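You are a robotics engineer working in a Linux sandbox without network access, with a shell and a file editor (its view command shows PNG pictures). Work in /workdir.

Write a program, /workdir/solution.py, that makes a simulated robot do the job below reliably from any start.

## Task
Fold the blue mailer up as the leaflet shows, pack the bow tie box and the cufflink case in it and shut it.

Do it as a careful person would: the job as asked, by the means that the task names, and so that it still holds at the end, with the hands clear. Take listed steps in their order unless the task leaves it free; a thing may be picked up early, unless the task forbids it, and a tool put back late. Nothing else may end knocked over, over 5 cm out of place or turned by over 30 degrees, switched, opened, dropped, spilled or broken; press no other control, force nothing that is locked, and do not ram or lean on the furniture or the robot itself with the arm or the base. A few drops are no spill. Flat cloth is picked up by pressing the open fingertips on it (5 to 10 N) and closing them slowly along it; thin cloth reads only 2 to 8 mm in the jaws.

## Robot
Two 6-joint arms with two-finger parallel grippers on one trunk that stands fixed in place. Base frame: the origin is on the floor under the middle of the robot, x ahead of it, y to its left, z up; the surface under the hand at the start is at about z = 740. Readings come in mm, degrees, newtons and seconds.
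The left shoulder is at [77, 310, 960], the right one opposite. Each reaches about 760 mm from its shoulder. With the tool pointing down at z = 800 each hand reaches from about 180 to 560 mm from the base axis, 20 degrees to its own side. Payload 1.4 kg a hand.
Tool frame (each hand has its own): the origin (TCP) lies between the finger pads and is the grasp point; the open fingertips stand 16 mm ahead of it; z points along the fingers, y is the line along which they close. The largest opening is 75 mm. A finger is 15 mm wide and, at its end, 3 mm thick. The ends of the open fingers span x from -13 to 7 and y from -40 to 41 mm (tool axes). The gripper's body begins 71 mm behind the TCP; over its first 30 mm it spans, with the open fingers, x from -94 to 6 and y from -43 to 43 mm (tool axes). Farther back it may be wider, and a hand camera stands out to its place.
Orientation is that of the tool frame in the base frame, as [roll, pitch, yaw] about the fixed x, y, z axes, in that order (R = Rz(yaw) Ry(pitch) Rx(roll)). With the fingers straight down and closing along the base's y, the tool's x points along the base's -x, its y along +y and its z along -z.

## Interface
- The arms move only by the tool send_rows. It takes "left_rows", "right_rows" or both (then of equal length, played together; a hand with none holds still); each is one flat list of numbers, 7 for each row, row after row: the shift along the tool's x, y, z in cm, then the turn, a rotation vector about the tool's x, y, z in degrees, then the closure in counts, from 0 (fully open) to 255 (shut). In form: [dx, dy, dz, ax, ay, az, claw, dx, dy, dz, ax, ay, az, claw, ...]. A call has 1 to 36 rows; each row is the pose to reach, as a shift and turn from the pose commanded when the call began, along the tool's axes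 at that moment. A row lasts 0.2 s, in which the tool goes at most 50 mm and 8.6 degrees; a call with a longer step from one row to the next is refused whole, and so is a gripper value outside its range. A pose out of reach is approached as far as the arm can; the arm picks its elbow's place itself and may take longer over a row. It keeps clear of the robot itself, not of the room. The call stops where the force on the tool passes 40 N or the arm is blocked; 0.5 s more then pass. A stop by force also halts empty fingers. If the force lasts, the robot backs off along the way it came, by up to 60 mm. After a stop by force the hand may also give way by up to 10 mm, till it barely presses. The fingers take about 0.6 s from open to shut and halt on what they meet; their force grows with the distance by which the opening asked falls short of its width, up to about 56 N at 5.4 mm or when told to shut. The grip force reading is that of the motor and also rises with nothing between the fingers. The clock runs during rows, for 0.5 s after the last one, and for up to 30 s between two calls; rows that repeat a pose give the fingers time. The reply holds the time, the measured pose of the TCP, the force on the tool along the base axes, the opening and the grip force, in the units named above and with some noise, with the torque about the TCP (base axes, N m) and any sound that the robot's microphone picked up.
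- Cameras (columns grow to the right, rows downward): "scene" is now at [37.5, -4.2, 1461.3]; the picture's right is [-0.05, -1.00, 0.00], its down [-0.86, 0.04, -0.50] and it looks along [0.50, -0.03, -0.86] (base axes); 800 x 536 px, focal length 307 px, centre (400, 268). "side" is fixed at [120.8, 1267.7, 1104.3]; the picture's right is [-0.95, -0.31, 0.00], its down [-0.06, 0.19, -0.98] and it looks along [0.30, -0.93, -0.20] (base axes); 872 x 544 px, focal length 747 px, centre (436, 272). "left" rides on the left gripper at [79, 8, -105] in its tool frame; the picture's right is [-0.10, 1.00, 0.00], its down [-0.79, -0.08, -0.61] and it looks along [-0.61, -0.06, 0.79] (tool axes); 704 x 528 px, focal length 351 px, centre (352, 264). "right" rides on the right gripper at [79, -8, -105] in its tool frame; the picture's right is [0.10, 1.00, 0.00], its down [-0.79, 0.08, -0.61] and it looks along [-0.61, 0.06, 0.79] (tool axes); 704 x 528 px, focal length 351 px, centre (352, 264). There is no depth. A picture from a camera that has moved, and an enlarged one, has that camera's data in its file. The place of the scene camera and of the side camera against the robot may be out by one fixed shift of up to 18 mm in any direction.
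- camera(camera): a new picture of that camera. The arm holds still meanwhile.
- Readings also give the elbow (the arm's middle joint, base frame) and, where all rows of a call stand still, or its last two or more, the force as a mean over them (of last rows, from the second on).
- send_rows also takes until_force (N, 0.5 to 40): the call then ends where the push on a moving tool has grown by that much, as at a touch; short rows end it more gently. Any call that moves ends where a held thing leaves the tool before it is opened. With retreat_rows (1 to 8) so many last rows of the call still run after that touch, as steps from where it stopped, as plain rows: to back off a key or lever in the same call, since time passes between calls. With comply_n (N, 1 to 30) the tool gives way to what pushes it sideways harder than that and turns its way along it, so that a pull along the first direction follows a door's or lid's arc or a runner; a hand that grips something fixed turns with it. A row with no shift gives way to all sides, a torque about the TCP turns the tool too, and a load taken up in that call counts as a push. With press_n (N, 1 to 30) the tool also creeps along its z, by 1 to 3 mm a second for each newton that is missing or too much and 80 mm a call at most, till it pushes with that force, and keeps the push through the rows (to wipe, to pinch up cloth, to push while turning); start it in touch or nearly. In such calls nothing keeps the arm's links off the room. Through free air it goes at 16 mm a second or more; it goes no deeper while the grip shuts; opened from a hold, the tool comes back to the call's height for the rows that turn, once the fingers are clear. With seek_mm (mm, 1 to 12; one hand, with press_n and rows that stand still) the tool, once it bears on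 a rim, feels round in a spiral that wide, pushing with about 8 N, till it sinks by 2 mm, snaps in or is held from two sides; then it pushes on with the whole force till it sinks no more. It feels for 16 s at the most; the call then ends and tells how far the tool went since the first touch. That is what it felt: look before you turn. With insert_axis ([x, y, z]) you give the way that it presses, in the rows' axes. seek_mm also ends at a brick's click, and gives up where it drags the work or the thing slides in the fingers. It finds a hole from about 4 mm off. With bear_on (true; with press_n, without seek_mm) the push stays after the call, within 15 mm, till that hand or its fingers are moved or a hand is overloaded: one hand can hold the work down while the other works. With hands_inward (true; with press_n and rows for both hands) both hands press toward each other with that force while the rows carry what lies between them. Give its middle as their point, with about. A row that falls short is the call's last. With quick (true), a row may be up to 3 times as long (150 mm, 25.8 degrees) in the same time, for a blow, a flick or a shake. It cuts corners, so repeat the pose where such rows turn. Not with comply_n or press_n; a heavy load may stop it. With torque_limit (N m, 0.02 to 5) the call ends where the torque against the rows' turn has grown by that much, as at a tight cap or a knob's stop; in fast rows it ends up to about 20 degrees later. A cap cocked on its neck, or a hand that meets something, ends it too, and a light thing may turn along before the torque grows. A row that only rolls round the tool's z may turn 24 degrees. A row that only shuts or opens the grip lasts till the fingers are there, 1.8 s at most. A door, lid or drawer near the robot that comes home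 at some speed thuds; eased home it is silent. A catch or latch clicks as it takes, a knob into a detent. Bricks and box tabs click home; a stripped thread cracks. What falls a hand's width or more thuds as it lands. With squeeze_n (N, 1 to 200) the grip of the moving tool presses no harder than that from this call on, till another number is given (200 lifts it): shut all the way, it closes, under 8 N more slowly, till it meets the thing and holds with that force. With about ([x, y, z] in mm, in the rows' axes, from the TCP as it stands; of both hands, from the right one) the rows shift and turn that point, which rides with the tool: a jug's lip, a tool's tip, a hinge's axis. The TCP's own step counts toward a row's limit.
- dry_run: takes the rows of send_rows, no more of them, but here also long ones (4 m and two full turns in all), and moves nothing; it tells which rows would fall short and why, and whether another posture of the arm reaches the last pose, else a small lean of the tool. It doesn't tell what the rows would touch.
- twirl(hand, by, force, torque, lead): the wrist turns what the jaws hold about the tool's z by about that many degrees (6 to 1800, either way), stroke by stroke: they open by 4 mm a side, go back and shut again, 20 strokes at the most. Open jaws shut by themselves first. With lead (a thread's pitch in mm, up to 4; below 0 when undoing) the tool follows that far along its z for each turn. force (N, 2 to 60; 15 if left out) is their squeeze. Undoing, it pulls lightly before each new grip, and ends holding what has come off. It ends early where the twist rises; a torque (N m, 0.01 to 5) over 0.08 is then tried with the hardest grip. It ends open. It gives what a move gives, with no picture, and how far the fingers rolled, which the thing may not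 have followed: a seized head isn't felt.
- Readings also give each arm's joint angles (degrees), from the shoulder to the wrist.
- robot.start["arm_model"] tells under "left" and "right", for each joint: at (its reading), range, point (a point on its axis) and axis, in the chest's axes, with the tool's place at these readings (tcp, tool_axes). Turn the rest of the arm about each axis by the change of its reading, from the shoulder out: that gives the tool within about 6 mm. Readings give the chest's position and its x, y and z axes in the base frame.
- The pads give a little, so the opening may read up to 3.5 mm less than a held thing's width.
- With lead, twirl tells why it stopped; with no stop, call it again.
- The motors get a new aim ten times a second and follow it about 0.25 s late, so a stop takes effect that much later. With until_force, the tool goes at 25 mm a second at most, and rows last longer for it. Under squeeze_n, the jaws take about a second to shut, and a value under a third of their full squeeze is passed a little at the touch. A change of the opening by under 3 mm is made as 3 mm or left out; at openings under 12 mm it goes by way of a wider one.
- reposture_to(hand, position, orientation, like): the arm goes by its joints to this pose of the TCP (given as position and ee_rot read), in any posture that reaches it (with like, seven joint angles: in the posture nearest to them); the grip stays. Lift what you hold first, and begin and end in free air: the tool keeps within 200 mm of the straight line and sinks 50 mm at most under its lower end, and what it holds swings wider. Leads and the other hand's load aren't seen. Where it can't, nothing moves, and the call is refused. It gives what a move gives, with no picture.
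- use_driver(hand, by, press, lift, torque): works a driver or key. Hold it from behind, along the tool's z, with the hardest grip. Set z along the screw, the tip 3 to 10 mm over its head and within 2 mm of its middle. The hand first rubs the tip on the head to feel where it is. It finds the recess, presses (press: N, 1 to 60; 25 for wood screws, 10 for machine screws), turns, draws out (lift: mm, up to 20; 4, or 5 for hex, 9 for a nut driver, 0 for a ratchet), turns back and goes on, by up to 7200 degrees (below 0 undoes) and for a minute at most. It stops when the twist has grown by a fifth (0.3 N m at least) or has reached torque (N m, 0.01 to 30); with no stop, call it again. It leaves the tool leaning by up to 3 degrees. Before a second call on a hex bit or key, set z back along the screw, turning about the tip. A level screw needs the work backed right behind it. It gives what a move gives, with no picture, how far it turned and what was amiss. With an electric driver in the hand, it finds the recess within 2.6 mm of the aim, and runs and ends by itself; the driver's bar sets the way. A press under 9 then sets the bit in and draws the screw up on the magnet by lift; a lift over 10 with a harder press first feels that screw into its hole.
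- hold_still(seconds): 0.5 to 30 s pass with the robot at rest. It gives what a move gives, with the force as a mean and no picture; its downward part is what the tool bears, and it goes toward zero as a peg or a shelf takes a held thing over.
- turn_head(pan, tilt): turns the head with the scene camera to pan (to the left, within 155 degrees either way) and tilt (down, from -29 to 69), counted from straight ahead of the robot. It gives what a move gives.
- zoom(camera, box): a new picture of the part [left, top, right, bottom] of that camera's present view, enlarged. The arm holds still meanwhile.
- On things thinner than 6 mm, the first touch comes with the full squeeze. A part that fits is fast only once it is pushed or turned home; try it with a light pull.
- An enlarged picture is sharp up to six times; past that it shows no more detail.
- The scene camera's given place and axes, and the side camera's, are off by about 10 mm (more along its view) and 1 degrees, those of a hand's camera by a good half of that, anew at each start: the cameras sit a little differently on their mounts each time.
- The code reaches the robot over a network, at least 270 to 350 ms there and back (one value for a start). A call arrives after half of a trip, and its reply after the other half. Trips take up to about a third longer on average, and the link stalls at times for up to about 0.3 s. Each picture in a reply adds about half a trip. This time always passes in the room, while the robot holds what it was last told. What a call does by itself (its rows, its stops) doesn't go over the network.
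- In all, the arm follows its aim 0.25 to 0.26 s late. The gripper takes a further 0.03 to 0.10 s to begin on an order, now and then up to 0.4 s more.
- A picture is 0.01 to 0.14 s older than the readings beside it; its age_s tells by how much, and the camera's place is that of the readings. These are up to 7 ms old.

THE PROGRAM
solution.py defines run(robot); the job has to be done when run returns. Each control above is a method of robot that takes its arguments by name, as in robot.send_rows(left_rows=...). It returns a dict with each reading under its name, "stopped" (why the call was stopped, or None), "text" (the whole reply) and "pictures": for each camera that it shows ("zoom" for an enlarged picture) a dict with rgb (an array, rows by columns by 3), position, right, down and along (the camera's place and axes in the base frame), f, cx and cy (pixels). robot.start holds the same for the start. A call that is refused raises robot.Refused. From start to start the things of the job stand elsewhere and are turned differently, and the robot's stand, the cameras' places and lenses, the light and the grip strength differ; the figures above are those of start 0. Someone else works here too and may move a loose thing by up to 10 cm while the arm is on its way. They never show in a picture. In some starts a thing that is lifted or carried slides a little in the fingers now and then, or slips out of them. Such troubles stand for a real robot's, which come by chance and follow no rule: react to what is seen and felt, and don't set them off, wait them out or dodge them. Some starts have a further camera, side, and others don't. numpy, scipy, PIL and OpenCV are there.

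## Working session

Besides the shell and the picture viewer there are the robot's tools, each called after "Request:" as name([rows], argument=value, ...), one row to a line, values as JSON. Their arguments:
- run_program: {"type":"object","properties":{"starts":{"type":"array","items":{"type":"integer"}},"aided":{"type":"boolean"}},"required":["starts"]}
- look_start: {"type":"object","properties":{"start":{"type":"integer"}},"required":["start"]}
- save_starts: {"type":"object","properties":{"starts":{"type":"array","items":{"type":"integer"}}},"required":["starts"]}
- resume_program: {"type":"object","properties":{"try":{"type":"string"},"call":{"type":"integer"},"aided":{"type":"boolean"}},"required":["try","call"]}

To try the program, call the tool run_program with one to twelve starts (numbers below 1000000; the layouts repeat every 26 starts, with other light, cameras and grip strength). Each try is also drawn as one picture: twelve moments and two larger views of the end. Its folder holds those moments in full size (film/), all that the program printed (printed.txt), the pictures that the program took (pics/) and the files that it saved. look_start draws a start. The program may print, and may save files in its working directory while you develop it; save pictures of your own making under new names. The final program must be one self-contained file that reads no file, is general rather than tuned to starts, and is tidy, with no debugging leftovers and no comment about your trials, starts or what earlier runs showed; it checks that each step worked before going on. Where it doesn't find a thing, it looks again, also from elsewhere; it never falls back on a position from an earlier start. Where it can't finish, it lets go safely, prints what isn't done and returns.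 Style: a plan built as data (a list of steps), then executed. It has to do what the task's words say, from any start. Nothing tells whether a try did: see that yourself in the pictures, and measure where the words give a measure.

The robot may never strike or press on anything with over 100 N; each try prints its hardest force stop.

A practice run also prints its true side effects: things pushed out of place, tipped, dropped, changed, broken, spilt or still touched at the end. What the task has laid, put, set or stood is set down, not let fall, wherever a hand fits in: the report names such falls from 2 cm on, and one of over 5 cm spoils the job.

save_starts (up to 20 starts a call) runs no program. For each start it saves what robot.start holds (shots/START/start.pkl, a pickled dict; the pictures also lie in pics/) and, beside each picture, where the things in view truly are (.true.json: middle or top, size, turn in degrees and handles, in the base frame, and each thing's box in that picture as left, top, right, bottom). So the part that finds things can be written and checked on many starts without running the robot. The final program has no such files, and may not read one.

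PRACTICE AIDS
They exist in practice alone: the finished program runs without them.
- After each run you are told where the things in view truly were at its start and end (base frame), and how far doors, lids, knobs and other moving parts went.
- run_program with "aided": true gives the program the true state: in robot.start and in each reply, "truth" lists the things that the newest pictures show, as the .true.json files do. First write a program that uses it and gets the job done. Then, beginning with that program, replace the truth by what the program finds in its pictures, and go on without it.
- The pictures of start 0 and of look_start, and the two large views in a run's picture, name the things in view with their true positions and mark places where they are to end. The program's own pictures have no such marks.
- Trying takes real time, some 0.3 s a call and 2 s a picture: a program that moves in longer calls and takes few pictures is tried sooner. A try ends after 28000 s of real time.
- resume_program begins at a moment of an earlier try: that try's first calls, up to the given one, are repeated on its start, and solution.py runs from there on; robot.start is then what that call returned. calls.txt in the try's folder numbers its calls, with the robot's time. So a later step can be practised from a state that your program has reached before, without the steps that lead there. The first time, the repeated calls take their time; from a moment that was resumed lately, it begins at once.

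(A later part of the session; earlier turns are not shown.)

```bash
cd /workdir && cat src/5_job.py
```

```text
# ---------------------------------------------------------------- the job

FACING = {'x': 424, 'y': 0, 'yaw': -90}
LEANS = (0, 8, 16, 24, 32)
ROLLED = {'outer': 90, 'top': 86, 'inner': 93}
ARCHED = {'outer': 51, 'top': 42, 'inner': 61}
WINGS = tuple(('wing', side) for side in SIDES)
Berth = namedtuple('Berth', 'place camera hold tilt entry')
BERTHS = {BOW_TIE: Berth(vec(-3, 31, CARD), -X, Hold(False, (12, 18), 0), 23, vec(0, -30, 85)),
          CUFFLINKS: Berth(vec(10, -22, CARD), -Y, Hold(True, (27,), 8), 0, vec(0, 0, 85))}


def on_side(angles, side):
    return {(name, side): angle for name, angle in angles.items()}


class Job(Workbench):
    """The actions of the plan, the looks that follow them, and the tests of their effect."""

    def __init__(self, robot):
        super().__init__(robot)
        self.lid_side, self.items, self.unsure = None, {}, set(ITEMS)
        self.calibrated, self.clicks = set(), {side: 0 for side in SIDES}
        self.groups, self.outcomes, self.up_to_date = [], [], False

    # -- looking

    def expect(self, groups, *outcomes):
        """Notes for the next look which creases may move, and the states they may end in."""
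        self.groups, self.outcomes = groups, [self.mailer.but(angles) for angles in outcomes]

    def look(self):
        """Takes the hands aside and reads the mailer's place and the creases that may have moved."""
        self.rig.play(hover({side: [self.aside(side)] for side in SIDES}))
        self.unsure = set(ITEMS)
        guesses = self.outcomes + [self.mailer]
        groups = self.groups or [('back',) if self.mailer['lid'] < 10 else ('lid', 'tuck')]
        for margin in (45, 200, 45):
            corners = np.vstack([corners for guess in guesses for corners in guess.corners()])
            view = self.rig.closeup(corners, margin)
            found, share = read_mailer(view, guesses, groups)
            if share > 0.7 and view.shows(view.project(found.world((0, 0, 0)))):
                self.mailer = found
                if found['lid'] > 20:
                    self.look_from_side()
                self.up_to_date = True
                return self.expect([])
            guesses = [guess.but({key: found[key] for key in PLACE}) for guess in guesses]
        raise Setback('the mailer cannot be made out')

    def look_from_side(self):
        """Reads the lid and its tuck flap in a hand camera, which sees them in profile."""
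        for side in (RIGHT, LEFT):
            pose = self.at(vec(235 * side, -10, 190), slanted(-Y, 0, side * X, 46), opening=OPEN,
                           step=45, swing=True)
            if self.arms[side].reaches(pose):
                self.rig.play(hover({side: [pose]}, rest=1))
                found, share = read_mailer(self.rig.snapshot(side).view, [self.mailer],
                                           [('lid', 'tuck')])
                self.rig.play(hover({side: [self.aside(side)]}))
                if share > 0.6:
                    self.mailer = self.mailer.but({key: found[key] for key in ('lid', 'tuck')})
                    return

    def item(self, item):
        """An item's place. If in doubt, it is sought where it was last, then all over the table."""
        if item not in self.unsure:
            return self.items[item]
        places = [(vec(self.edge + 260, y * item.side, TABLE), 270) for y in (-380, 0, 380)]
        if item in self.items:
            places.insert(0, (self.items[item].origin, 130))
        for point, margin in places:
            for near in red_patches(self.rig.closeup(point, margin), item, self.edge):
                body, share = fit_item(self.rig.closeup(near, 90), item, near, self.mailer)
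                if share > 0.55:
                    self.items[item] = body
                    self.unsure.remove(item)
                    return body
        raise Setback(f'the {item.name} is not in view')

    def sight_item(self, item, side):
        """Corrects an item's place by the camera of the hand above it."""
        view, before = self.rig.snapshot(side).view, self.items[item]
        for near in red_patches(view, item, self.edge):
            body, share = fit_item(view, item, near, self.mailer)
            if share > 0.55 and np.linalg.norm(body.origin - before.origin) < 15 \
                    and abs(wrap(body['yaw'] - before['yaw'], 180)) < 12:
                return body.but({'yaw': before['yaw'] + wrap(body['yaw'] - before['yaw'], 180)})
        raise Setback(f'the {item.name} is no longer where it was')

    # -- acting

    def perform(self, candidates):
        """Plays the first list of moves that the arms can follow, if the mailer is still there."""
        moves = self.rig.choose(candidates)
        self.rig.play(moves[0])
        view = self.rig.closeup(np.vstack(self.mailer.corners()), 100)
        swaying = [self.mailer.but({'back': self.mailer['back'] + sway}) for sway in (-7, 0, 7)]
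        if stray_card(view, swaying, 12) > 900:
            raise Setback('the mailer is no longer as it was seen')
        self.rig.play(*moves[1:])

    def withdraw(self):
        """Lets go of any card, draws both hands back along their fingers and takes them aside."""
        for side, arm in self.arms.items():
            opening = min(arm.width + 20, OPEN) if arm.width > 1.5 else 0
            free = arm.here(opening=opening, force=np.zeros(3), step=20)
            ways = [[free, free, free.back(back), free.back(back).but(up * Z, step=30)]
                    for back, up in ((50, 70), (30, 40), (0, 40), (0, 0))]
            for way in ways:
                with contextlib.suppress(Setback):
                    self.rig.play(move({side: way}, squeeze_n=200))
                    break
        for side in SIDES:
            with contextlib.suppress(Setback):
                self.rig.play(move({side: [self.aside(side)]}))
            with contextlib.suppress(Setback):
                self.rig.pin_down(side, self.aside(side))

    def survey(self):
        """Finds the table's edge and the flat blank, and corrects the scene camera's place by it."""
        for side in SIDES:
            self.rig.pin_down(side, self.aside(side))
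        for pan, tilt in ((0, 62), (0, 50), (20, 62), (-20, 62)):
            self.rig.call('turn_head', pan=pan, tilt=tilt)
            view = self.rig.scene()
            self.edge = find_table_edge(view)
            view.horizon = self.edge + 510
            with contextlib.suppress(Setback):
                blank = search_mailer(view, Mailer({'x': 400}), range(0, 360, 3))
                view = self.rig.closeup(np.vstack(blank.corners()), 45)
                blank, _ = fit_rigid(view, blank, BLANK, blue_ends, (25, 15, 10))
                seen = sight_blank(view, blank, view.camera, blank.origin, (12, 8, 5, 3, 3))
                if len(seen.points) > 0.55 * len(BLANK.points):
                    self.mailer, self.rig.overview.camera = blank, seen.camera
                    self.lid_side = LEFT if abs(wrap(blank['yaw'])) < 90 else RIGHT
                    return

    def calibrate(self, side):
        """Learns the arm's errors from hand camera pictures of the flat blank."""
        before, away, snapshots = self.mailer, outward(side), []
        middle = before.world((0, 40, 0))
        middle = vec(np.clip(middle[0], 380, 450), np.clip(middle[1], -80, 80), TABLE)
        for offset, axes in ((vec(-30, 0, 130) + 150 * away, leaning(side, 10, 0)),
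                             (vec(-90, 0, 70) + 40 * away, leaning(side, 5, 28)),
                             (vec(-20, 0, 60) - 10 * away, leaning(side, 30, 12)),
                             (vec(-80, 0, 100) + 70 * away, leaning(side, 0, -10, -X - 0.6 * away)),
                             (vec(20, 0, 60) + 130 * away, leaning(side, 25, 5, away)),
                             (vec(-40, 0, 70) + 200 * away, leaning(side, 40, 0, away - X))):
            pose = goal(middle + offset, axes, OPEN, step=45, swing=True)
            if self.arms[side].reaches(pose):
                self.rig.play(hover({side: [pose]}, rest=1))
                snapshots.append(self.rig.snapshot(side))
        self.look()
        if np.abs(self.mailer.world(BLANK.points) - before.world(BLANK.points)).max() > 2:
            raise Setback('the mailer was moved while it served as a target')
        self.arms[side].model = calibrate_arm(side, snapshots, self.mailer)
        self.calibrated.add(side)

    def transfer(self, item, hold, routes):
        """Takes an item along the first route that the arm can follow, and tells which arm.

        A route is made for a grasp. It also serves as the way to an item that is in the box.
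        """
        body, width = self.item(item), item.size[0 if hold.lengthwise else 1]
        side = item.side if abs(body['y']) < 140 else LEFT if body['y'] > 0 else RIGHT
        boxed = self.mailer.floor_under(body.origin) and self.folded(45, 'front')

        def moves(grasp, route):
            way = [stop.but(opening=OPEN) for stop in route[:-1]] if boxed \
                else [grasp.lookout.but(45 * Z, swing=True), grasp.lookout]
            lift = [grasp.goal.but(15 * Z), grasp.goal.but(40 * Z, step=25)]
            return ([hover({side: way}, rest=1)], self.pick_up(side, grasp.goal, width),
                    self.set_down(side, lift + (route[-2:] if boxed else route), width))

        for make, (index, grasp) in itertools.product(routes, enumerate(self.grasps(body, side, hold))):
            route = make(side, grasp)
            if all(map(self.rig.can_play, moves(grasp, route))):
                break
        else:
            raise OutOfReach(f'the {item.name} is out of reach')
        self.rig.play(*moves(grasp, route)[0])
        if not boxed:
            grasp = list(self.grasps(self.sight_item(item, side), side, hold))[index]
        _, taking, carrying = moves(grasp, route)
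        self.rig.play(*taking)
        if abs(self.arms[side].width - width) > 6:
            raise Setback(f'the {item.name} is not between the fingers')
        self.items[item] = body.but(zip('xy', route[-1].tip))
        try:
            self.rig.play(*carrying)
        except Setback:
            arm = self.arms[side]
            if arm.opening == 0 and abs(arm.width - width) < 6:
                up = arm.here().but(max(route[0].tip[2] - arm.tip[2], 0) * Z)
                home = [up, route[0], grasp.goal.but(40 * Z, step=35, swing=True), grasp.goal]
                self.rig.play(*self.set_down(side, home, width))
            raise
        return side

    def park(self, item):
        """Moves an item to the side of the table, clear of the blank and the hands."""
        def route(spin, side, grasp):
            point = vec(max(self.edge + 80, 370), 0, TABLE + grasp.height) + 465 * outward(side)
            place = goal(point, slanted(X, 0, turn(spin * Z) @ outward(side), grasp.lean), step=10)
            return [place.but(40 * Z, step=35, swing=True), place]

        self.transfer(item, Hold(False, (5, 15, -5, 25), 0),
                      [functools.partial(route, spin) for spin in (0, 30, -30, 60, -60, 90, -90)])

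    def pack(self, item):
        """Sets an item in the box, with the hand slanted so that its wrist clears the lid."""
        berth = BERTHS[item]

        def route(side, grasp):
            level = self.at(berth.place + grasp.height * Z - berth.hold.offset * berth.camera,
                            slanted(X, 0, berth.camera, grasp.lean), step=10)
            place = level.turned(self.mailer.world(berth.place - item.size[1] / 2 * Y),
                                 self.mailer.axes @ X * berth.tilt)
            above = place.but(self.mailer.axes @ berth.entry, step=30)
            return [above.but(170 * outward(side), step=35, swing=True), above, place]

        try:
            side = self.transfer(item, berth.hold, [route])
        except OutOfReach:
            return self.park(item)
        self.rig.play(move({side: [self.arms[side].here().but(170 * outward(side), step=45)]}))

    def layout(self):
        """Where the flat blank is to lie: across the table, with its lid toward one arm."""
        return Mailer({'x': np.clip(self.edge + 85, 400, 430), 'y': 100 * self.lid_side,
                       'yaw': 90 + 90 * self.lid_side})

    def drag_blank(self):
        """Slides the flat blank toward its place under two fingertips, by one stroke."""
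        end = self.layout()
        for limit in (75, 55, 35, 15, 0):
            spin = np.clip(1.1 * wrap(end['yaw'] - self.mailer['yaw']), -limit, limit)
            apart, paths, result = max((self.drag_stroke(spots, end.world(HUB), spin)
                                        for spots in DRAG_SPOTS), key=lambda stroke: stroke[0])
            if apart > 150:
                self.expect([], result.state)
                return self.perform([[hover({side: path[:2] for side, path in paths.items()}),
                                      move({side: path[2:] for side, path in paths.items()})]])
        raise Setback('the blank cannot be reached with both hands')

    def bend_up(self, panel):
        side, length, inset, squeeze = (self.lid_side, 61, 30, 14) if panel == 'tuck' \
            else (-self.lid_side, 67, 40, 18)
        near = self.lid_side * X
        self.expect([(panel,)], {panel: 18})
        self.perform(self.peel(side, panel, length, near, inset * near, lean, squeeze=squeeze)
                     for lean in LEANS)

    def raise_back(self):
        self.expect([('back',), ('tuck',)] + [(('back ear', s),) for s in SIDES], {'back': 86})
        self.perform(self.raise_back_wall(self.lid_side, self.lid_side * X, lean) for lean in LEANS)

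    def raise_front(self):
        self.expect([('back',), ('front',)] + [(('front ear', s),) for s in SIDES], {'front': 85})
        self.perform(self.raise_front_wall(-self.lid_side, self.lid_side * X, lean) for lean in LEANS)

    def face_robot(self):
        """Slides the mailer by its front wall toward the place where it is finished."""
        side = RIGHT if (self.mailer.axes @ Y)[1] >= 0 else LEFT
        _, moves, result = max((self.carry_box(side, sign * X, FACING) for sign in (side, -side)),
                               key=lambda way: way[0])
        self.expect([] if self.clicks[LEFT] else [('back',), ('front',)], result.state)
        self.perform([moves] if moves else [])

    @contextlib.contextmanager
    def held_by(self, side):
        """While this lasts, one hand holds the mailer down by its front wall."""
        grip = self.wall_grip(side * X, 50 * side * X, 30)
        self.perform([self.take_wall(side, grip, 15)])
        yield grip
        self.rig.play(*self.leave_wall(side, grip))

    def fold_ears(self, side):
        ears = [(wall + ' ear', side) for wall in ('front', 'back')]
        self.expect([('back',), ('front',)] + [(ear,) for ear in ears], dict.fromkeys(ears, 84))
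        with self.held_by(-side):
            for wall, ear in zip(('front', 'back'), ears):
                if self.mailer[ear] < 70:
                    self.perform(self.fold_ear(side, wall, lean) for lean in LEANS)
                    self.mailer = self.mailer.but({ear: 84})

    def roll_in(self, side):
        chain = [(name, side) for name in ROLLED]
        inside = {'front': 89, 'back': 90, ('front ear', side): 89, ('back ear', side): 89}
        self.expect([('back',)] + [(name,) for name in chain],
                    on_side(ROLLED, side) | inside, on_side(ARCHED, side))
        before = self.rig.clicks
        with self.held_by(-side) as grip:
            if self.mailer['back'] < 87:
                self.perform(self.right_back_wall(side, lean) for lean in (0, 6, 12))
                self.mailer = self.mailer.but({'back': 88})
            self.perform(self.roll_side(side, grip, lean) for lean in (25, 20, 15))
        self.clicks[side] += self.rig.clicks - before

    def click_in(self, side):
        before = self.rig.clicks
        self.expect([], on_side(ROLLED, side))
        self.perform(self.seat_tabs(side, lean) for lean in (5, 10))
        self.clicks[side] += self.rig.clicks - before

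    def tuck_wings(self):
        self.expect([('lid',)] + [(wing,) for wing in WINGS],
                    {'lid': 52, **dict.fromkeys(WINGS, 88)}, {'lid': 14, **dict.fromkeys(WINGS, 52)})
        self.perform(self.fold_wings(39) + self.lower_lid(RIGHT, lean, 39, 70) for lean in (25, 15, 35))

    def bend_tuck(self):
        self.expect([('lid', 'tuck')], {'lid': 46, 'tuck': 72})
        self.perform(self.fold_tuck(RIGHT, lean, tilt) for lean in (30, 25, 35) for tilt in (0, 8, 16))

    def shut(self):
        self.expect([('lid', 'tuck')], {'lid': 90, 'tuck': 89})
        if self.tuck_inside():
            self.perform(self.press_lid(RIGHT, lean) for lean in (10, 20))
        else:
            self.perform(self.shut_lid(RIGHT, lean, tilt) for lean in (30, 25, 35) for tilt in (0, 8, 16))

    # -- testing

    def parked(self, item):
        body = self.item(item)
        return abs(body['y']) > 430 and np.linalg.norm((body.origin - shoulder(item.side))[:2]) < 450

    def packed(self, item):
        corners = self.item(item).world(np.pad(footprint(item), ((0, 0), (0, 1))))
        u, v, _ = self.mailer.local(corners).T
        return np.abs(u).max() < 84 and v.min() > -52 and v.max() < 62

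    def laid_out(self):
        end = self.layout()
        return np.linalg.norm(end.world(HUB) - self.mailer.world(HUB)) < 20 \
            and abs(wrap(end['yaw'] - self.mailer['yaw'])) < 7

    def facing(self):
        x, y, yaw = (self.mailer[key] - FACING[key] for key in PLACE)
        return abs(x) < 11 and abs(y) < 20 and abs(wrap(yaw)) < 6

    def folded(self, angle, *creases):
        return all(self.mailer[crease] >= angle for crease in creases)

    def tuck_inside(self):
        _, v, z = self.spot('tuck', 61, {})[0]
        return v > -62 and z < 60


Step = namedtuple('Step', 'what action done needs tries', defaults=((), 4))


def make_plan(job):
    """The steps in their order. A step's needs are earlier steps that have to hold for it."""
    def step(what, action, done, *args, **how):
        return Step(what, functools.partial(action, *args), done, **how)

    def sided(make):
        return [make(side, job.arms[side].name) for side in SIDES]

    def ears_step(side, name):
        return step(f'fold the {name} ears in', job.fold_ears,
                    lambda: job.folded(70, ('front ear', side), ('back ear', side)), side, needs=[face])

    def side_steps(side, name):
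        roll = step(f'roll the {name} side wall in', job.roll_in,
                    lambda: job.folded(75, ('outer', side), ('inner', side)), side, needs=[face])
        return [roll, step(f'click the {name} tabs home', job.click_in,
                           lambda: job.clicks[side] >= 2, side, needs=[roll])]

    face = step('turn the mailer to face the robot', job.face_robot, job.facing, tries=6)
    wings = step('fold the wings into the box', job.tuck_wings,
                 lambda: job.folded(72, *WINGS) and job.folded(30, 'lid'), needs=[face])
    tuck = step('fold the tuck flap', job.bend_tuck,
                lambda: job.tuck_inside() or job.folded(55, 'tuck') and job.mailer['lid'] < 57,
                needs=[wings])
    return [
        step('find the flat mailer', job.survey, lambda: job.mailer is not None, tries=2),
        *sided(lambda side, name: step(f'check the {name} arm against its camera', job.calibrate,
                                       lambda: side in job.calibrated, side)),
        *(step(f'move the {item.name} out of the way', job.park,
               functools.partial(job.parked, item), item, tries=5) for item in ITEMS),
        step('lay the blank out between the hands', job.drag_blank, job.laid_out, tries=8),
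        step('bend up the front wall', job.bend_up, lambda: job.folded(11, 'front'), 'front'),
        step('bend up the tuck flap', job.bend_up, lambda: job.folded(10, 'tuck'), 'tuck'),
        step('raise the back wall', job.raise_back, lambda: job.folded(70, 'back')),
        step('raise the front wall', job.raise_front, lambda: job.folded(72, 'front')),
        face,
        *sided(ears_step),
        *itertools.chain(*sided(side_steps)),
        *(step(f'pack the {item.name}', job.pack, functools.partial(job.packed, item), item,
               needs=[face], tries=5) for item in ITEMS),
        wings,
        tuck,
        step('shut the lid', job.shut, lambda: job.tuck_inside() and job.folded(85, 'lid'),
             needs=[tuck]),
    ]


def carry_out(job, step):
    """Tries a step until its effect is seen; tells whether it was."""
    for attempt in range(step.tries + 1):
        try:
            if job.mailer and not job.up_to_date:
                job.look()
            if step.done():
                return True
            if attempt == step.tries or not all(carry_out(job, need) for need in step.needs):
                return False
            job.up_to_date = False
            step.action()
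        except Setback as setback:
            print(f'{step.what}: {setback}')
            job.withdraw()
    return False


def run(robot):
    job = Job(robot)
    plan = make_plan(job)
    for index, step in enumerate(plan):
        if not carry_out(job, step):
            print('Not done:', '; '.join(left.what for left in plan[index:]))
            return
    print('The mailer is folded, packed and shut.')
```

```bash
cd /workdir && ls dev && cat dev/dbg.py dev/full.py dev/mk.py dev/sum.py dev/lg.py dev/ed.py dev/m.py dev/x.py
```

```text
clear.py
dbg.py
e1.py
e2.py
ed.py
fake.py
full.py
hid.py
hid2.py
lg.py
lib0.py
m.py
mk.py
mk.sh
montage.py
rect.py
show.sh
sum.py
v.py
vt.py
vv.py
x.py


# ================================================================ development only
import pickle, base64, time, traceback
np.set_printoptions(precision=1, suppress=True, linewidth=200)
SPY = None
def print(*a): SPY.log('PRINT', *a)
class Spy:
    def __init__(s, robot, n=0):
        s.r = robot; s.start = robot.start; s.Refused = robot.Refused; s.n = n; s.f = open('log.txt', 'w'); s.T = {}; s.now = {}; s.snaps = []; s.clock = 0; s.views = []; s.side = None; s.hasside = 'side' in robot.start.get('pictures', {}) or n > 0; s.note(robot.start)
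    def log(s, *a): s.f.write('%d/%.0fs ' % (s.n, s.clock) + ' '.join(map(str, a)) + '\n'); s.f.flush()
    def note(s, r):
        s.clock = r.get('clock', s.clock)
        if r.get('truth'):
            s.now = {t['name'].replace('blue mailer', '').strip(): t for t in r['truth']}; s.T.update(s.now)
        s.last = r
        for l in r['text'].split('\n'):
            if l.startswith(('stopped', 'sound', 'heard')) or 'out of reach' in l: s.log('   !!', l[:170])
    def __getattr__(s, name):
        def call(**k):
            r = getattr(s.r, name)(**k); s.n += 1; s.note(r); return r
        return call
def short(k):
    if isinstance(k, tuple): return 'lr'[k[1] > 0] + short(k[0])
    return {'lid': 'L', 'front': 'F', 'back': 'B', 'tuck': 'T'}.get(k) or ''.join(w[0] for w in k.split())
def true_angles(T):
    out = {}
    for k, v in T.items():
        if 'now' not in v: continue
        w = k.split(); s = {'left': LEFT, 'right': RIGHT}.get(w[0]); n = ' '.join(w[1:] if s else w)
        n = {'front wall': 'front', 'back wall': 'back', 'tuck flap': 'tuck', 'lid wing': 'wing', 'outer wall': 'outer', 'wall top': 'top', 'inner wall': 'inner'}.get(n, n)
        out[(n, s) if s else n] = v['now']
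    return out
def state(job, tag, *sides):
    s = job.rig.robot; m = job.mailer; only = getattr(job, 'only', None)
    t = ' '.join('%s=%.0f' % (short(k), v) for k, v in true_angles(s.now).items() if abs(v) > 2 and (not only or short(k) in only))
    for n in ('', 'bow tie box', 'cufflink case'):
        T = s.now.get(n)
        if T and (n == '' or only and 'items' in only): t += ' %s%s y%.0f t%s' % (n[:3] or 'M', vec(*T['centre']), T['yaw'], T['tilt'])
    for side in sides:
        a = job.arms[side]; t = '%s%s F%s w%.1f ' % (a.name[0], m.local(a.tip), (a.push @ m.axes).round(), a.width) + t
    s.log(tag, t)
def add_snap(tag, rgb):
    s = SPY; im = cv2.resize(rgb[:, :, ::-1], (450, 300), interpolation=cv2.INTER_AREA); im = ((im / 255.) ** 0.7 * 255).astype(np.uint8)
    cv2.putText(im, '%d %s' % (s.n, tag), (5, 20), 0, 0.6, (0, 255, 255), 2); cv2.imwrite('snap_%03d.jpg' % s.n, im)
def snap(job, tag, cam='side', at=(0, 0, 60), r=140):
    s = job.rig.robot; p = job.mailer.world(at)
    if cam == 'side' and s.hasside:
        if s.side is None:
            try: s.side = View(s.camera(camera='side')['pictures']['side'])
            except Exception: s.hasside = False; return snap(job, tag, cam, at, r)
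        c = s.side; h = vec(1.3, .87) * r * c.scale(p); m = np.clip(c.project(p), h, c.size - h)
        v = View(s.zoom(camera='side', box=[int(x) for x in (*(m - h), *(m + h))])['pictures']['zoom'])
    else: v = job.rig.closeup(p, r)
    add_snap(tag, v.rgb)
def keep(kind, v, **k):
    pickle.dump(dict(kind=kind, n=SPY.n, png=cv2.imencode('.jpg', v.rgb, [1, 97])[1], f=v.focal, cx=v.centre[0] + .5, cy=v.centre[1] + .5, cam=tuple(v.camera), horizon=v.horizon, truth=dict(SPY.now), **k), open('view_%03d.pkl' % SPY.n, 'wb'))
_read = read_mailer
def read_mailer(view, guesses, groups):
    t = time.process_time(); m, share = _read(view, guesses, groups); T = SPY.now.get(''); A = true_angles(SPY.now); keys = sum(groups, ())
    SPY.log('  see %.2f %s' % (share, vec(*(m[k] for k in PLACE))), 'err %s t%s' % (vec(m['x'] - T['centre'][0], m['y'] - T['centre'][1], wrap(m['yaw'] - T['yaw'])), T['tilt']) if T else '',
            ' '.join('%s=%.0f/%s' % (short(k), m[k], '%.0f' % A[k] if k in A else '?') for k in keys), ' '.join('%s!%.0f/%.0f' % (short(k), m[k], a) for k, a in A.items() if k not in keys and abs(a - m[k]) > 6))
    keep('mailer', view, guesses=[g.state for g in guesses], groups=groups, found=m.state); add_snap('see', view.rgb)
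    return m, share
_fit_item = fit_item
def fit_item(view, item, near, mailer):
    b, share = _fit_item(view, item, near, mailer); T = SPY.now.get(item.name); M = SPY.T.get('')
    if b: SPY.log('  item %s %.2f %s' % (item.name[:3], share, vec(*(b[k] for k in PLACE))), 'err %s z%.0f t%s' % (vec(b['x'] - T['centre'][0], b['y'] - T['centre'][1], wrap(b['yaw'] - T['yaw'], 180)), T['centre'][2], T['tilt']) if T else '', 'uv %s' % mailer.local(b.origin)[:2] if mailer.floor_under(b.origin) else '')
    keep('item', view, item=item.name, near=near, mailer=mailer.state)
    return b, share
_stray = stray_card
def stray_card(view, mailer, margin):
    a = _stray(view, mailer, margin)
    if margin > 5 and a > 250: SPY.log('  stray %.0f' % a); add_snap('stray', view.rgb)
    return a
def checkpoint(job, name):
    s = job.rig.robot; o = job.rig.overview
    d = dict(n=s.n, index=name, arms={k: dict(vars(a), model=dict(vars(a.model))) for k, a in job.arms.items()}, cam=tuple(o.camera), f=o.focal, c=o.centre, size=o.size,
             mailer=job.mailer.state, items={k.name: v.state for k, v in job.items.items()},
             rest={k: v for k, v in vars(job).items() if k not in ('rig', 'arms', 'mailer', 'items', 'unsure', 'only', 'shots')})
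    pickle.dump(d, open('cp_%s.pkl' % name, 'wb'))
def begin(robot):
    global SPY
    d = pickle.loads(base64.b64decode(RESUME)) if RESUME else None
    SPY = spy = Spy(robot, d['n'] if d else 0)
    if d and 'left_joint angles' not in robot.start: spy.start = spy.hold_still(seconds=0.5)
    job = Job(spy); job.first = 0
    if d:
        for k, a in job.arms.items():
            m = d['arms'][k].pop('model'); vars(a).update(d['arms'][k]); a.strain = np.zeros(6); vars(a.model).update(m)
        job.rig.overview = View(dict(rgb=np.zeros((d['size'][1], d['size'][0], 3), np.uint8), f=d['f'], cx=d['c'][0] + .5, cy=d['c'][1] + .5), Camera(*d['cam']))
        job.rig.overview.horizon = d['rest']['edge'] + 510; job.mailer = Mailer(d['mailer']); job.items = {i: Body(d['items'][i.name]) for i in ITEMS if i.name in d['items']}; vars(job).update(d['rest']); job.first = d.get('index', 0)
    return job
def trace(job, steps, snaps):
    """log the hands after each contact move in these plan steps; snaps: {step: (at, r)}"""
    play = Rig.play
    def traced(rig, *moves):
        for m in moves:
            play(rig, m)
            if job.step in steps and not m.free and job.mailer:
                state(job, '    .', *m.paths)
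                if job.step in snaps: snap(job, 'step %d' % job.step, *snaps[job.step])
    Rig.play = traced
ONLY = {3: ('items',), 4: ('items',), 17: ('items',), 18: ('items',), 11: ('F', 'B', 'lfe', 'lbe'), 12: ('F', 'B', 'rfe', 'rbe'), 13: ('F', 'B', 'lo', 'lt', 'li'), 14: ('lo', 'lt', 'li'),
        15: ('F', 'B', 'ro', 'rt', 'ri'), 16: ('ro', 'rt', 'ri'), **{i: ('L', 'T', 'lw', 'rw') for i in (19, 20, 21)}}
def drive(job, stop=99, only=None):
    plan = make_plan(job)
    for i, step in list(enumerate(plan))[job.first:stop]:
        if only and i not in only: continue
        job.step = i; job.only = ONLY.get(i); SPY.log('[%d] %s' % (i, step.what))
        try: ok = carry_out(job, step)
        except Exception: SPY.log('CRASH', traceback.format_exc()[-900:]); return
        if not ok: SPY.log('FAILED', i); return
        if job.mailer: checkpoint(job, i + 1)
    SPY.log('DONE')
def run(robot):
    j=begin(robot); trace(j,range(3,22),{}); drive(j)
import sys,glob,base64,pickle
src=''.join(open(f).read() for f in sorted(glob.glob('src/*.py')))
if len(sys.argv)>1:
    cp=''
    if len(sys.argv)>2:
        run,name=sys.argv[2].split(':'); f=glob.glob(f'runs/{run}'+('' if 'start' in run else '*')+f'/cp_{name}.pkl')[0]; raw=open(f,'rb').read(); cp=base64.b64encode(raw).decode()
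        print('resume',f.split('/')[1],pickle.loads(raw)['n'])
    src+=open('dev/dbg.py').read()+f'RESUME = {cp!r}\n'+open(sys.argv[1]).read()
compile(src,'solution.py','exec'); open('solution.py','w').write(src)
import sys,glob,re,collections
n=sys.argv[1] if len(sys.argv)>1 else sorted(glob.glob('runs/*'))[-1][5:8]
for d in sorted(glob.glob(f'runs/{n}*'),key=lambda d:int(re.search(r'start(\d+)',d)[1])):
    try: L=open(d+'/log.txt').read().split('\n')[:-1]
    except Exception: print(d,'no log'); continue
    step=-1; sees=collections.Counter(); notes=[]; last=None
    for l in L:
        m=re.search(r's \[(\d+)\]',l)
        if m: step=int(m[1])
        elif '  see' in l and 'side' not in l: sees[step]+=1
        elif ('PRINT' in l or '!!' in l or 'CRASH' in l) and 'click' not in l and 'left the tool' not in l:
            t=re.sub(r'^\S+ +(PRINT [^:]*: |!! )','',l)[:90]
            if (step,t[:30])!=last: notes.append(f'   {l.split("/")[0]} [{step}] {t}')
            last=(step,t[:30])
    print(d[5:],L[-1][:110],'| looks',' '.join(f'{k}:{v}' for k,v in sees.items() if v>(2 if k>18 else 1)))
    print('\n'.join(notes[:7]),end='\n' if notes else '')
"""lg.py RUN START step [step2]: the log of those plan steps"""
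import sys,glob,re
d=glob.glob(f'runs/{sys.argv[1]}_start{sys.argv[2]}')[0]; a=int(sys.argv[3]); b=int(sys.argv[4]) if len(sys.argv)>4 else a; step=-1
for l in open(d+'/log.txt'):
    m=re.search(r's \[(\d+)\]',l)
    if m: step=int(m[1])
    if a<=step<=b: print(re.sub(r' +',' ',re.sub(r'/\d+s','',l.rstrip())).replace('[ ','[').replace(' ]',']').replace('. ',' ').replace('.]',']')[:190])
def sub(p,a,b,n=1):
    p=P(p); s=open(p).read(); assert s.count(a)>=1,(p,a); open(p,'w').write(s.replace(a,b) if n==0 else s.replace(a,b,n))
def cut(p,a,b,new):
    p=P(p); s=open(p).read(); i=s.index(a); k=s.index(b,i+1) if b else len(s); open(p,'w').write(s[:i]+new+s[k:])
def P(p):
    import glob
    return glob.glob(f'src/{p}_*.py')[0] if isinstance(p,int) else p
"""montage of snaps: m.py RUNDIR [first last | list]"""
import sys,glob,cv2,numpy as np
d=glob.glob(f'runs/{sys.argv[1]}'+('' if 'start' in sys.argv[1] else '*'))[0]; fs=sorted(glob.glob(d+'/snap_*.jpg')); a=[int(x) for x in sys.argv[2:]]
n=lambda f:int(f[-7:-4])
if len(a)==2: fs=[f for f in fs if a[0]<=n(f)<=a[1]]
elif a: fs=[f for f in fs if n(f) in a]
L=[cv2.imread(f) for f in fs[:16]]; c=4 if len(L)>9 else 3; L+=[0*L[0]]*(-len(L)%c)
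cv2.imwrite('view/s.png',np.vstack([np.hstack(L[i:i+c]) for i in range(0,len(L),c)]))
def run(robot):
    j=begin(robot); j.step=14; side=LEFT; A={}
    def log(t):
        A.update(true_angles(SPY.now)); a=[A.get((n,side),0) for n in ('outer','top','inner')]
        u=98.2+67.1*cos(a[0])+6.7*cos(a[0]+a[1])+67*cos(sum(a)); z=1.5+67.1*sin(a[0])+6.7*sin(a[0]+a[1])+67*sin(sum(a))
        arm=j.arms[side]; SPY.log(t,vec(*a),'tab u %.1f z %.1f'%(u,z),'B',A.get('back'),'F',A.get('front'),j.mailer.local(arm.tip),(arm.push@j.mailer.axes).round(),arm.width)
    hand=slanted(side*X,0,-Y,25); pinch=j.at(vec(95*side,-12,22),hand,step=10); loose=pinch.but(opening=30); top=j.at(vec(92*side,-8,72),hand,step=8)
    P=j.rig.play
    P(hover({side:[loose.but(130*Z,step=45,swing=True),loose.but(65*Z,step=30)]}),move({side:[loose]},rest=1)); log('around')
    for o in (10.5,9.5,8.5,7.5):
        g=pinch.but(opening=o)
        P(move({side:[loose,g.but(opening=16)]},rest=2),move({side:[g]},rest=6)); log('pinch%s'%o)
        P(move({side:[g.but(-9*Z,force=-7*Z,step=3)]},rest=4)); log('slide')
        P(move({side:[g.but(-9*Z,opening=20)]},rest=3)); log('open')
```

```bash
cd /workdir && cat runs/059*/log.txt | head -30; ls runs | tail -15; python3 dev/lg.py 055 3 13 14 | head -50
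```

```text
183/410s around [ 89.9  69.5 109.2] tab u 90.4 z 4.0 B 85.6 F 87.1 [-95.  -13.4  21.1] [ 1. -0.  2.] 30.0
185/414s pinch10.5 [ 89.9  69.3 109.3] tab u 90.3 z 4.0 B 85.6 F 87.0 [-95.7 -13.8  20.8] [ 0. -0.  2.] 11.1
186/417s slide [ 89.9  71.5 108.6] tab u 92.0 z 3.7 B 85.4 F 86.2 [-98.8 -18.8   5.6] [1. 1. 8.] 10.2
187/418s open [ 89.8  73.7 106.2] tab u 91.7 z 3.5 B 85.4 F 86.1 [-101.8  -18.1    6.9] [-1. -2.  3.] 20.2
189/423s pinch9.5 [ 89.8  75.  105. ] tab u 91.7 z 3.4 B 85.3 F 86.0 [-96.8 -13.   19.2] [ 0.  0. -0.] 9.7
190/425s slide [ 89.7  78.4 101.9] tab u 92.0 z 3.0 B 85.1 F 83.3 [-99.3 -16.4   5.9] [1. 1. 7.] 9.7
191/427s open [ 89.7  78.3 101.5] tab u 91.4 z 3.0 B 85.0 F 83.3 [-99.6 -15.3   7.4] [0. 1. 1.] 19.7
193/430s    !! stopped in row 6 (left hand): the held thing left the tool; the commanded pose is now the measured one
194/432s pinch8.5 [ 90.   77.4 102.9] tab u 92.0 z 3.1 B 84.9 F 83.4 [-97.1 -12.8  20.5] [-2. -3. -0.] 8.7
195/434s slide [ 90.1  77.5 102.8] tab u 92.0 z 3.0 B 84.9 F 83.4 [-97.  -13.9  17.6] [-0. -1. 15.] 8.7
196/436s open [ 89.7  77.2 102. ] tab u 90.7 z 3.1 B 84.9 F 83.3 [-97.1 -11.3  14.5] [-0. -1.  3.] 19.7
198/440s pinch7.5 [ 89.8  76.9 103.4] tab u 92.0 z 3.1 B 84.9 F 83.3 [-97.6 -12.   17.7] [ 1.  1. -1.] 8.5
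199/442s slide [ 90.1  77.  103.3] tab u 92.0 z 3.1 B 84.9 F 83.3 [-96.5 -13.5  14. ] [ 1.  0. 14.] 8.5
200/444s open [ 89.7  76.8 102.4] tab u 90.8 z 3.2 B 84.9 F 83.3 [-96.3 -13.1  11.6] [0. 0. 1.] 19.6
050_start4
051_start4
052_start0
052_start10
052_start12
052_start2
052_start3
052_start5
053_start3
054_start3
055_start3
056_start3
057_start3
058_start3
059_start3
157 [13] roll the left side wall in
161  r[51.9 -61.5 32.1] F[-0 -3 16] w2.2 F=87 B=70 lfe=94 lbe=89 M[419 -9 742] y-91 t0
165  l[-90.4 63.9 44.7] F[-1 7 -2] w0.0 lbe=89 F=90 lfe=94 B=92 M[419 -9 745] y-91 t3
166  l[-179.6 76.2 63.8] F[3 -6 3] w0.0 F=87 lbe=89 B=86 lfe=94 M[419 -9 741] y-91 t0
170  r[53.3 -59 41.2] F[-4 3 0] w2.2 F=87 B=86 lfe=94 M[419 -9 751] y-91 t4
171  l[-220.2 -8.9 7.2] F[-4 4 -4] w0.0 F=87 B=86 lfe=94 lbe=89 M[421 -13 750] y-91 t4
172  r[54.6 -61.5 32.2] F[5 -3 18] w2.2 li=4 F=87 lt=4 lo=7 B=85 lfe=94 lbe=89 M[420 -14 742] y-91 t0
173  l[-89 -11.1 73] F[-3 -2 3] w70.4 lt=78 li=12 lfe=94 lo=90 F=87 lbe=92 B=85 M[420 -14 741] y-91 t0
174  l[-91.7 -10.7 17.5] F[2 0 3] w43.7 lfe=91 lo=90 li=63 lt=98 lbe=90 F=87 B=86 M[420 -14 741] y-91 t0
175  l[-92.8 -9.2 18.2] F[3 3 -0] w8.5 lfe=90 lo=90 li=110 lt=71 lbe=90 F=87 B=86 M[420 -14 742] y-91 t0
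176  l[-92 -7.1 83.6] F[-1 -1 -2] w29.5 lt=69 F=87 li=109 lfe=90 lo=90 lbe=90 B=86 M[420 -14 741] y-91 t0
177  l[-92.3 -9.3 72.3] F[-1 -3 22] w0.0 lt=70 li=109 lfe=90 lo=90 F=87 lbe=90 B=86 M[420 -14 741] y-91 t0
178  l[-131.7 -16.9 117.4] F[3 3 1] w0.0 F=87 lt=70 lfe=90 lo=90 li=109 lbe=90 B=86 M[420 -14 742] y-91 t0
179  r[67.5 -60.7 114.9] F[-1 -1 -4] w40.2 lt=70 lfe=90 lo=90 li=109 F=87 lbe=90 M[419 -12 741] y-91 t0
181 see 0.94 [429.6 -6.1 -91.7] err [10.6 5.9 -0.7] t0 B=84/? lo=88/? lt=87/70 li=92/?
181 [14] click the left tabs home
185  l[-91.3 -30.7 80.2] F[2 0 -2] w0.0 lt=70 li=109 lo=90 M[419 -12 741] y-91 t0
186  l[-95.4 20.1 79.5] F[-0 -1 -2] w0.0 lt=70 li=109 lo=90 M[419 -12 741] y-91 t0
187  l[-93.3 -27.9 129.9] F[3 6 -0] w0.0 lt=70 li=109 lo=90 M[419 -12 741] y-91 t0
189 see 0.81 [429.9 -5.9 -91.8] err [10.9 6.1 -0.8] t0 B=84/? lt!87/70
193  l[-92.3 -30.1 81.5] F[2 4 -2] w0.0 lt=70 li=109 lo=90 M[419 -12 741] y-91 t0
194  l[-94.6 17.4 78.7] F[0 -1 -3] w0.0 lt=70 li=109 lo=90 M[419 -12 741] y-91 t0
195  l[-93 -30.4 128.5] F[3 4 -1] w0.0 lt=70 li=109 lo=90 M[419 -12 741] y-91 t0
197 see 0.82 [429.9 -5.8 -91.8] err [10.9 6.2 -0.8] t0 B=84/? lt!87/70
201  l[-93.4 -30.9 80.7] F[0 -0 -4] w0.0 lt=70 li=109 lo=90 M[419 -12 741] y-92 t0
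202  l[-95 18.3 80.1] F[1 0 -2] w0.0 lt=70 li=109 lo=90 M[419 -12 741] y-92 t0
203  l[-93.6 -30.4 129.1] F[2 3 -1] w0.0 lt=70 li=109 lo=90 M[419 -12 741] y-92 t0
205 see 0.82 [429.9 -5.6 -91.9] err [10.9 6.4 0.1] t0 B=84/? lt!87/70
209  l[-91.5 -32.4 81.9] F[3 4 -2] w0.0 lt=70 li=108 lo=90 M[419 -12 741] y-91 t0
210  l[-96 17 80.9] F[3 4 -1] w0.0 lt=70 li=108 lo=90 M[419 -12 741] y-91 t0
211  l[-92.1 -30.4 129.9] F[3 5 1] w0.0 lt=70 li=108 lo=90 M[419 -12 741] y-91 t0
213 see 0.82 [429.9 -5.4 -91.8] err [10.9 6.6 -0.8] t0 B=83/? lt!87/70
213 FAILED 14
```

```bash
cd /workdir && python3 dev/sum.py 052; for s in 0 2 3 5 10 12; do echo "== $s"; python3 dev/lg.py 052 $s 5 | head -24; done
```

```text
052_start0 228/543s FAILED 13 | looks 5:5 10:2 13:4
   186 [13] the mailer is no longer as it was seen
052_start2 141/283s FAILED 8 | looks 5:4
   111 [8] the mailer is not in view
052_start3 240/552s FAILED 13 | looks 10:2 13:4
   56 [3] the bow tie box is not in view
   115 [9] left hand out of reach, approached as far as the arm can: row 7 (row 7: the arm would meet
   115 [9] a move was stopped: out of reach
   116 [9] left hand out of reach, approached as far as the arm can: row 1 (row 1: the arm would meet
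   198 [13] the mailer is no longer as it was seen
052_start5 349/696s FAILED 17 | looks 4:2 5:4 6:2 9:4 10:2 15:2
   140 [9] stopped in row 4 (left hand): the force on the tool passed its limit at 40 N (the readings
   140 [9] a move was stopped: stopped in row 4 (left hand): the force on the tool passed its limit a
   238 [15] stopped in row 4 (right hand): the force on the tool passed its limit at 40 N (the reading
   238 [15] a move was stopped: stopped in row 4 (right hand): the force on the tool passed its limit 
   271 [17] the bow tie box is no longer where it was
   287 [17] the bow tie box is not in view
052_start10 131/191s FAILED 5 | looks 5:8
   67 [5] the blank cannot be reached with both hands
052_start12 110/205s FAILED 5 | looks 5:8
   81 [5] left hand out of reach, approached as far as the arm can: row 10 (row 10: the arm would me
   81 [5] a move was stopped: out of reach
   82 [5] left hand out of reach, approached as far as the arm can: row 3 (row 3: the arm would meet
== 0
53 [5] lay the blank out between the hands
56  r[-46.1 -68.5 54.1] F[1 1 -3] w0.0 l[-150.3 150.9 50.9] F[3 -0 -2] w0.0 M[427 -88 742] y-14 t0
58 see 0.99 [422.7 -93.8 -13.6] err [-4.3 -5.8 0.4] t0 B=0/?
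61  r[-8.1 -53 54.4] F[-2 -1 -2] w0.0 l[-69.8 183.1 52.3] F[0 0 -4] w0.0 M[415 -89 742] y-10 t0
63 see 0.94 [410.9 -95.5 -10.1] err [-4.1 -6.5 -0.1] t0 B=0/?
66  r[0.6 -48.8 54.5] F[-1 -0 -2] w0.0 l[-45.4 190 52.8] F[-0 -0 -1] w0.0 M[412 -91 742] y-9 t0
68 see 0.92 [408.3 -97.2 -8.7] err [-3.7 -6.2 0.3] t0 B=0/?
71  r[2.3 -47.5 54.7] F[1 -1 -3] w0.0 l[-37.9 193.5 53.9] F[-0 0 -2] w0.0 M[411 -92 742] y-8 t0
73 see 0.91 [406.7 -97.9 -7.5] err [-4.3 -5.9 0.5] t0 B=0/?
76  r[4.1 -47.3 55] F[-1 -1 -2] w0.0 l[-32.5 194.4 54.2] F[2 -0 -1] w0.0 M[410 -92 742] y-7 t0
78 see 0.92 [406.3 -98.2 -7] err [-3.7 -6.2 0] t0 B=0/?
== 2
67 [5] lay the blank out between the hands
70  r[247.8 -273 55.2] F[-0 0 -3] w0.0 l[-26.7 -159.6 51.5] F[-1 0 -2] w0.0 M[371 -77 742] y-44 t0
72 see 0.91 [401.9 -59.1 -45.6] err [30.9 17.9 -1.6] t0 B=-0/?
75  r[77 -42.3 55] F[0 -0 -2] w0.0 l[-110.2 115 53] F[-0 -0 -2] w0.0 M[386 -104 742] y-13 t0
77 see 0.89 [416.5 -86.3 -14.6] err [30.5 17.7 -1.6] t0 B=-1/?
80  r[19.6 -53.6 54.1] F[0 0 -2] w0.0 l[-50.7 180.7 51.2] F[1 0 -3] w0.0 M[388 -112 742] y-8 t0
82 see 0.88 [418.3 -94.4 -8.8] err [30.3 17.6 -0.8] t0 B=-1/?
85  r[9.7 -49.6 54.9] F[0 -0 -2] w0.0 l[-33.8 193.4 51.3] F[2 -0 -3] w0.0 M[389 -115 742] y-5 t0
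87 see 0.88 [418.7 -97.3 -6.1] err [29.7 17.7 -1.1] t0 B=-1/?
== 3
80 [5] lay the blank out between the hands
83  r[149.5 223.2 54.4] F[0 0 -2] w0.0 l[72.8 -7.2 55.4] F[-1 -1 -2] w0.0 M[405 96 742] y-177 t0
85 see 0.91 [416.9 103 -178.1] err [11.9 7 -1.1] t0 B=0/?
== 5
84 [5] lay the blank out between the hands
87  r[65.2 -39.8 54.9] F[-0 1 -3] w0.0 l[-229.4 -49.6 55.6] F[-0 -0 -3] w0.0 M[359 64 742] y-140 t0
89 see 0.88 [381.3 80.4 -140.3] err [22.3 16.4 -0.3] t0 B=-0/?
92  r[105 145.7 54.5] F[0 0 -3] w0.0 l[-60.9 -30.5 54.6] F[-0 -1 -3] w0.0 M[367 76 742] y-163 t0
94 see 0.88 [390 92 -163.6] err [23 16 -0.6] t0 B=-0/?
97  r[45.7 187.7 54] F[-1 0 -3] w0.0 l[-29.3 -45.6 54.7] F[-0 0 -2] w0.0 M[373 81 742] y-171 t0
99 see 0.87 [395.5 97.2 -171.8] err [22.5 16.2 -0.8] t0 B=-0/?
102  r[22.5 198.8 52.7] F[-1 0 -2] w0.0 l[-13.2 -44.1 54.6] F[3 -2 -1] w0.0 M[375 83 742] y-173 t0
104 see 0.88 [397.6 99 -173.3] err [22.6 16 -0.3] t0 B=-1/?
== 10
67 [5] lay the blank out between the hands
67 PRINT lay the blank out between the hands: the blank cannot be reached with both hands
68  l[-35.2 433.8 240.5] F[0 1 -2] w74.8 M[552 69 741] y31 t0
69  r[-444.2 -250.4 240] F[-1 0 -2] w71.6 M[552 69 741] y31 t0
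70  l[-34.7 435.5 170] F[0 0 3] w74.8 M[552 69 741] y31 t0
72  r[-442.8 -251.6 169.7] F[-0 -0 2] w71.6 M[552 69 741] y31 t0
75 see 0.98 [542.4 44.2 30.8] err [-9.6 -24.8 -0.2] t0 B=0/-0
75 PRINT lay the blank out between the hands: the blank cannot be reached with both hands
76  l[-36.1 434.4 238.4] F[-2 -0 -2] w74.8 M[552 69 741] y31 t0
77  r[-444.2 -251.3 239.5] F[-1 2 -4] w74.8 M[552 69 741] y31 t0
78  l[-36.1 434.8 170.6] F[0 1 2] w74.8 M[552 69 741] y31 t0
80  r[-443.5 -253.1 169.2] F[2 -1 2] w74.8 M[552 69 741] y31 t0
83 see 0.98 [542.4 44.2 30.8] err [-9.6 -24.8 -0.2] t0 B=0/-0
83 PRINT lay the blank out between the hands: the blank cannot be reached with both hands
84  l[-36 435 240.6] F[-1 -1 -2] w74.8 M[552 69 741] y31 t0
85  r[-443.8 -253.8 240.9] F[-1 1 -4] w74.8 M[552 69 741] y31 t0
86  l[-36 434.4 172.8] F[2 -0 2] w74.8 M[552 69 741] y31 t0
88  r[-443.5 -254.3 169.5] F[1 0 2] w74.8 M[552 69 741] y31 t0
91 see 0.98 [542.4 44.2 30.8] err [-9.6 -24.8 -0.2] t0 B=0/-0
91 PRINT lay the blank out between the hands: the blank cannot be reached with both hands
92  l[-33.9 434.4 242.9] F[-1 -1 -3] w74.8 M[552 69 741] y31 t0
93  r[-444 -253.3 241] F[-2 1 -4] w74.8 M[552 69 741] y31 t0
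94  l[-33.9 434.4 171.6] F[3 -0 2] w74.8 M[552 69 741] y31 t0
96  r[-446.5 -251.9 172.7] F[1 -0 3] w74.8 M[552 69 741] y31 t0
== 12
63 [5] lay the blank out between the hands
66  r[216.8 2.3 55.5] F[1 3 -2] w0.0 l[-59.1 -1.4 55.5] F[-0 1 -2] w0.0 M[340 -51 742] y-80 t0
68 see 0.96 [352.4 -40.4 -80.9] err [12.4 10.6 -0.9] t0 B=0/?
71  r[156.2 -1.6 54.4] F[-0 -1 -3] w0.0 l[-122.1 -5 55.8] F[1 2 -4] w0.0 M[340 -63 742] y-80 t0
73 see 0.95 [352.5 -52.6 -80.4] err [12.5 10.4 -0.4] t0 B=-0/?
76  r[144.4 2.8 54.4] F[-1 -0 -3] w0.0 l[-131.2 -1.7 55.9] F[2 1 -2] w0.0 M[340 -65 742] y-80 t0
78 see 0.95 [352.3 -54.8 -80.4] err [12.3 10.2 -0.4] t0 B=0/?
81 !! left hand out of reach, approached as far as the arm can: row 10 (row 10: the arm would meet the robot's body; short by 3.0 mm and 0.0 degrees)
81 PRINT lay the blank out between the hands: a move was stopped: out of reach
82 !! left hand out of reach, approached as far as the arm can: row 3 (row 3: the arm would meet the robot's body; short by 8.0 mm and 0.0 degrees)
83  l[-155.5 -18.1 71.8] F[-0 -1 -4] w0.0 M[339 -65 742] y-79 t0
84  r[166.7 -34.4 101.3] F[1 0 -1] w0.0 M[335 -70 741] y-81 t0
85  l[-460 11.8 172.2] F[2 -3 -3] w0.0 M[335 -70 741] y-81 t0
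87  r[333.7 -130.3 169.4] F[-0 -1 -4] w0.0 M[335 -70 741] y-81 t0
90 see 0.95 [347.4 -59.8 -81.3] err [12.4 10.2 -0.3] t0 B=0/?
93  r[135.2 5.1 54.8] F[0 -0 -2] w0.0 l[-140.4 5.2 55] F[-0 0 -2] w0.0 M[337 -70 742] y-80 t0
95 see 0.96 [349.6 -59.3 -81] err [12.6 10.7 -1] t0 B=0/?
98  r[136.7 1.8 54.6] F[0 -1 -3] w0.0 l[-138.9 3.6 55.8] F[-1 -1 -2] w0.0 M[337 -70 741] y-80 t0
100 see 0.95 [349.7 -59.4 -81] err [12.7 10.6 -1] t0 B=0/?
103  r[135.4 2.9 55.9] F[0 -1 -3] w0.0 l[-139.2 3.7 58.1] F[-0 0 -2] w0.0 M[337 -70 742] y-80 t0
105 see 0.95 [349.9 -59.2 -81] err [12.9 10.8 -1] t0 B=0/?
108  r[137 4.7 55.5] F[1 -0 -2] w0.0 l[-139.4 3.7 56.3] F[-0 -0 -2] w0.0 M[337 -70 742] y-80 t0
110 see 0.95 [350 -59 -80.9] err [13 11 -0.9] t0 B=-0/?
110 FAILED 5
```

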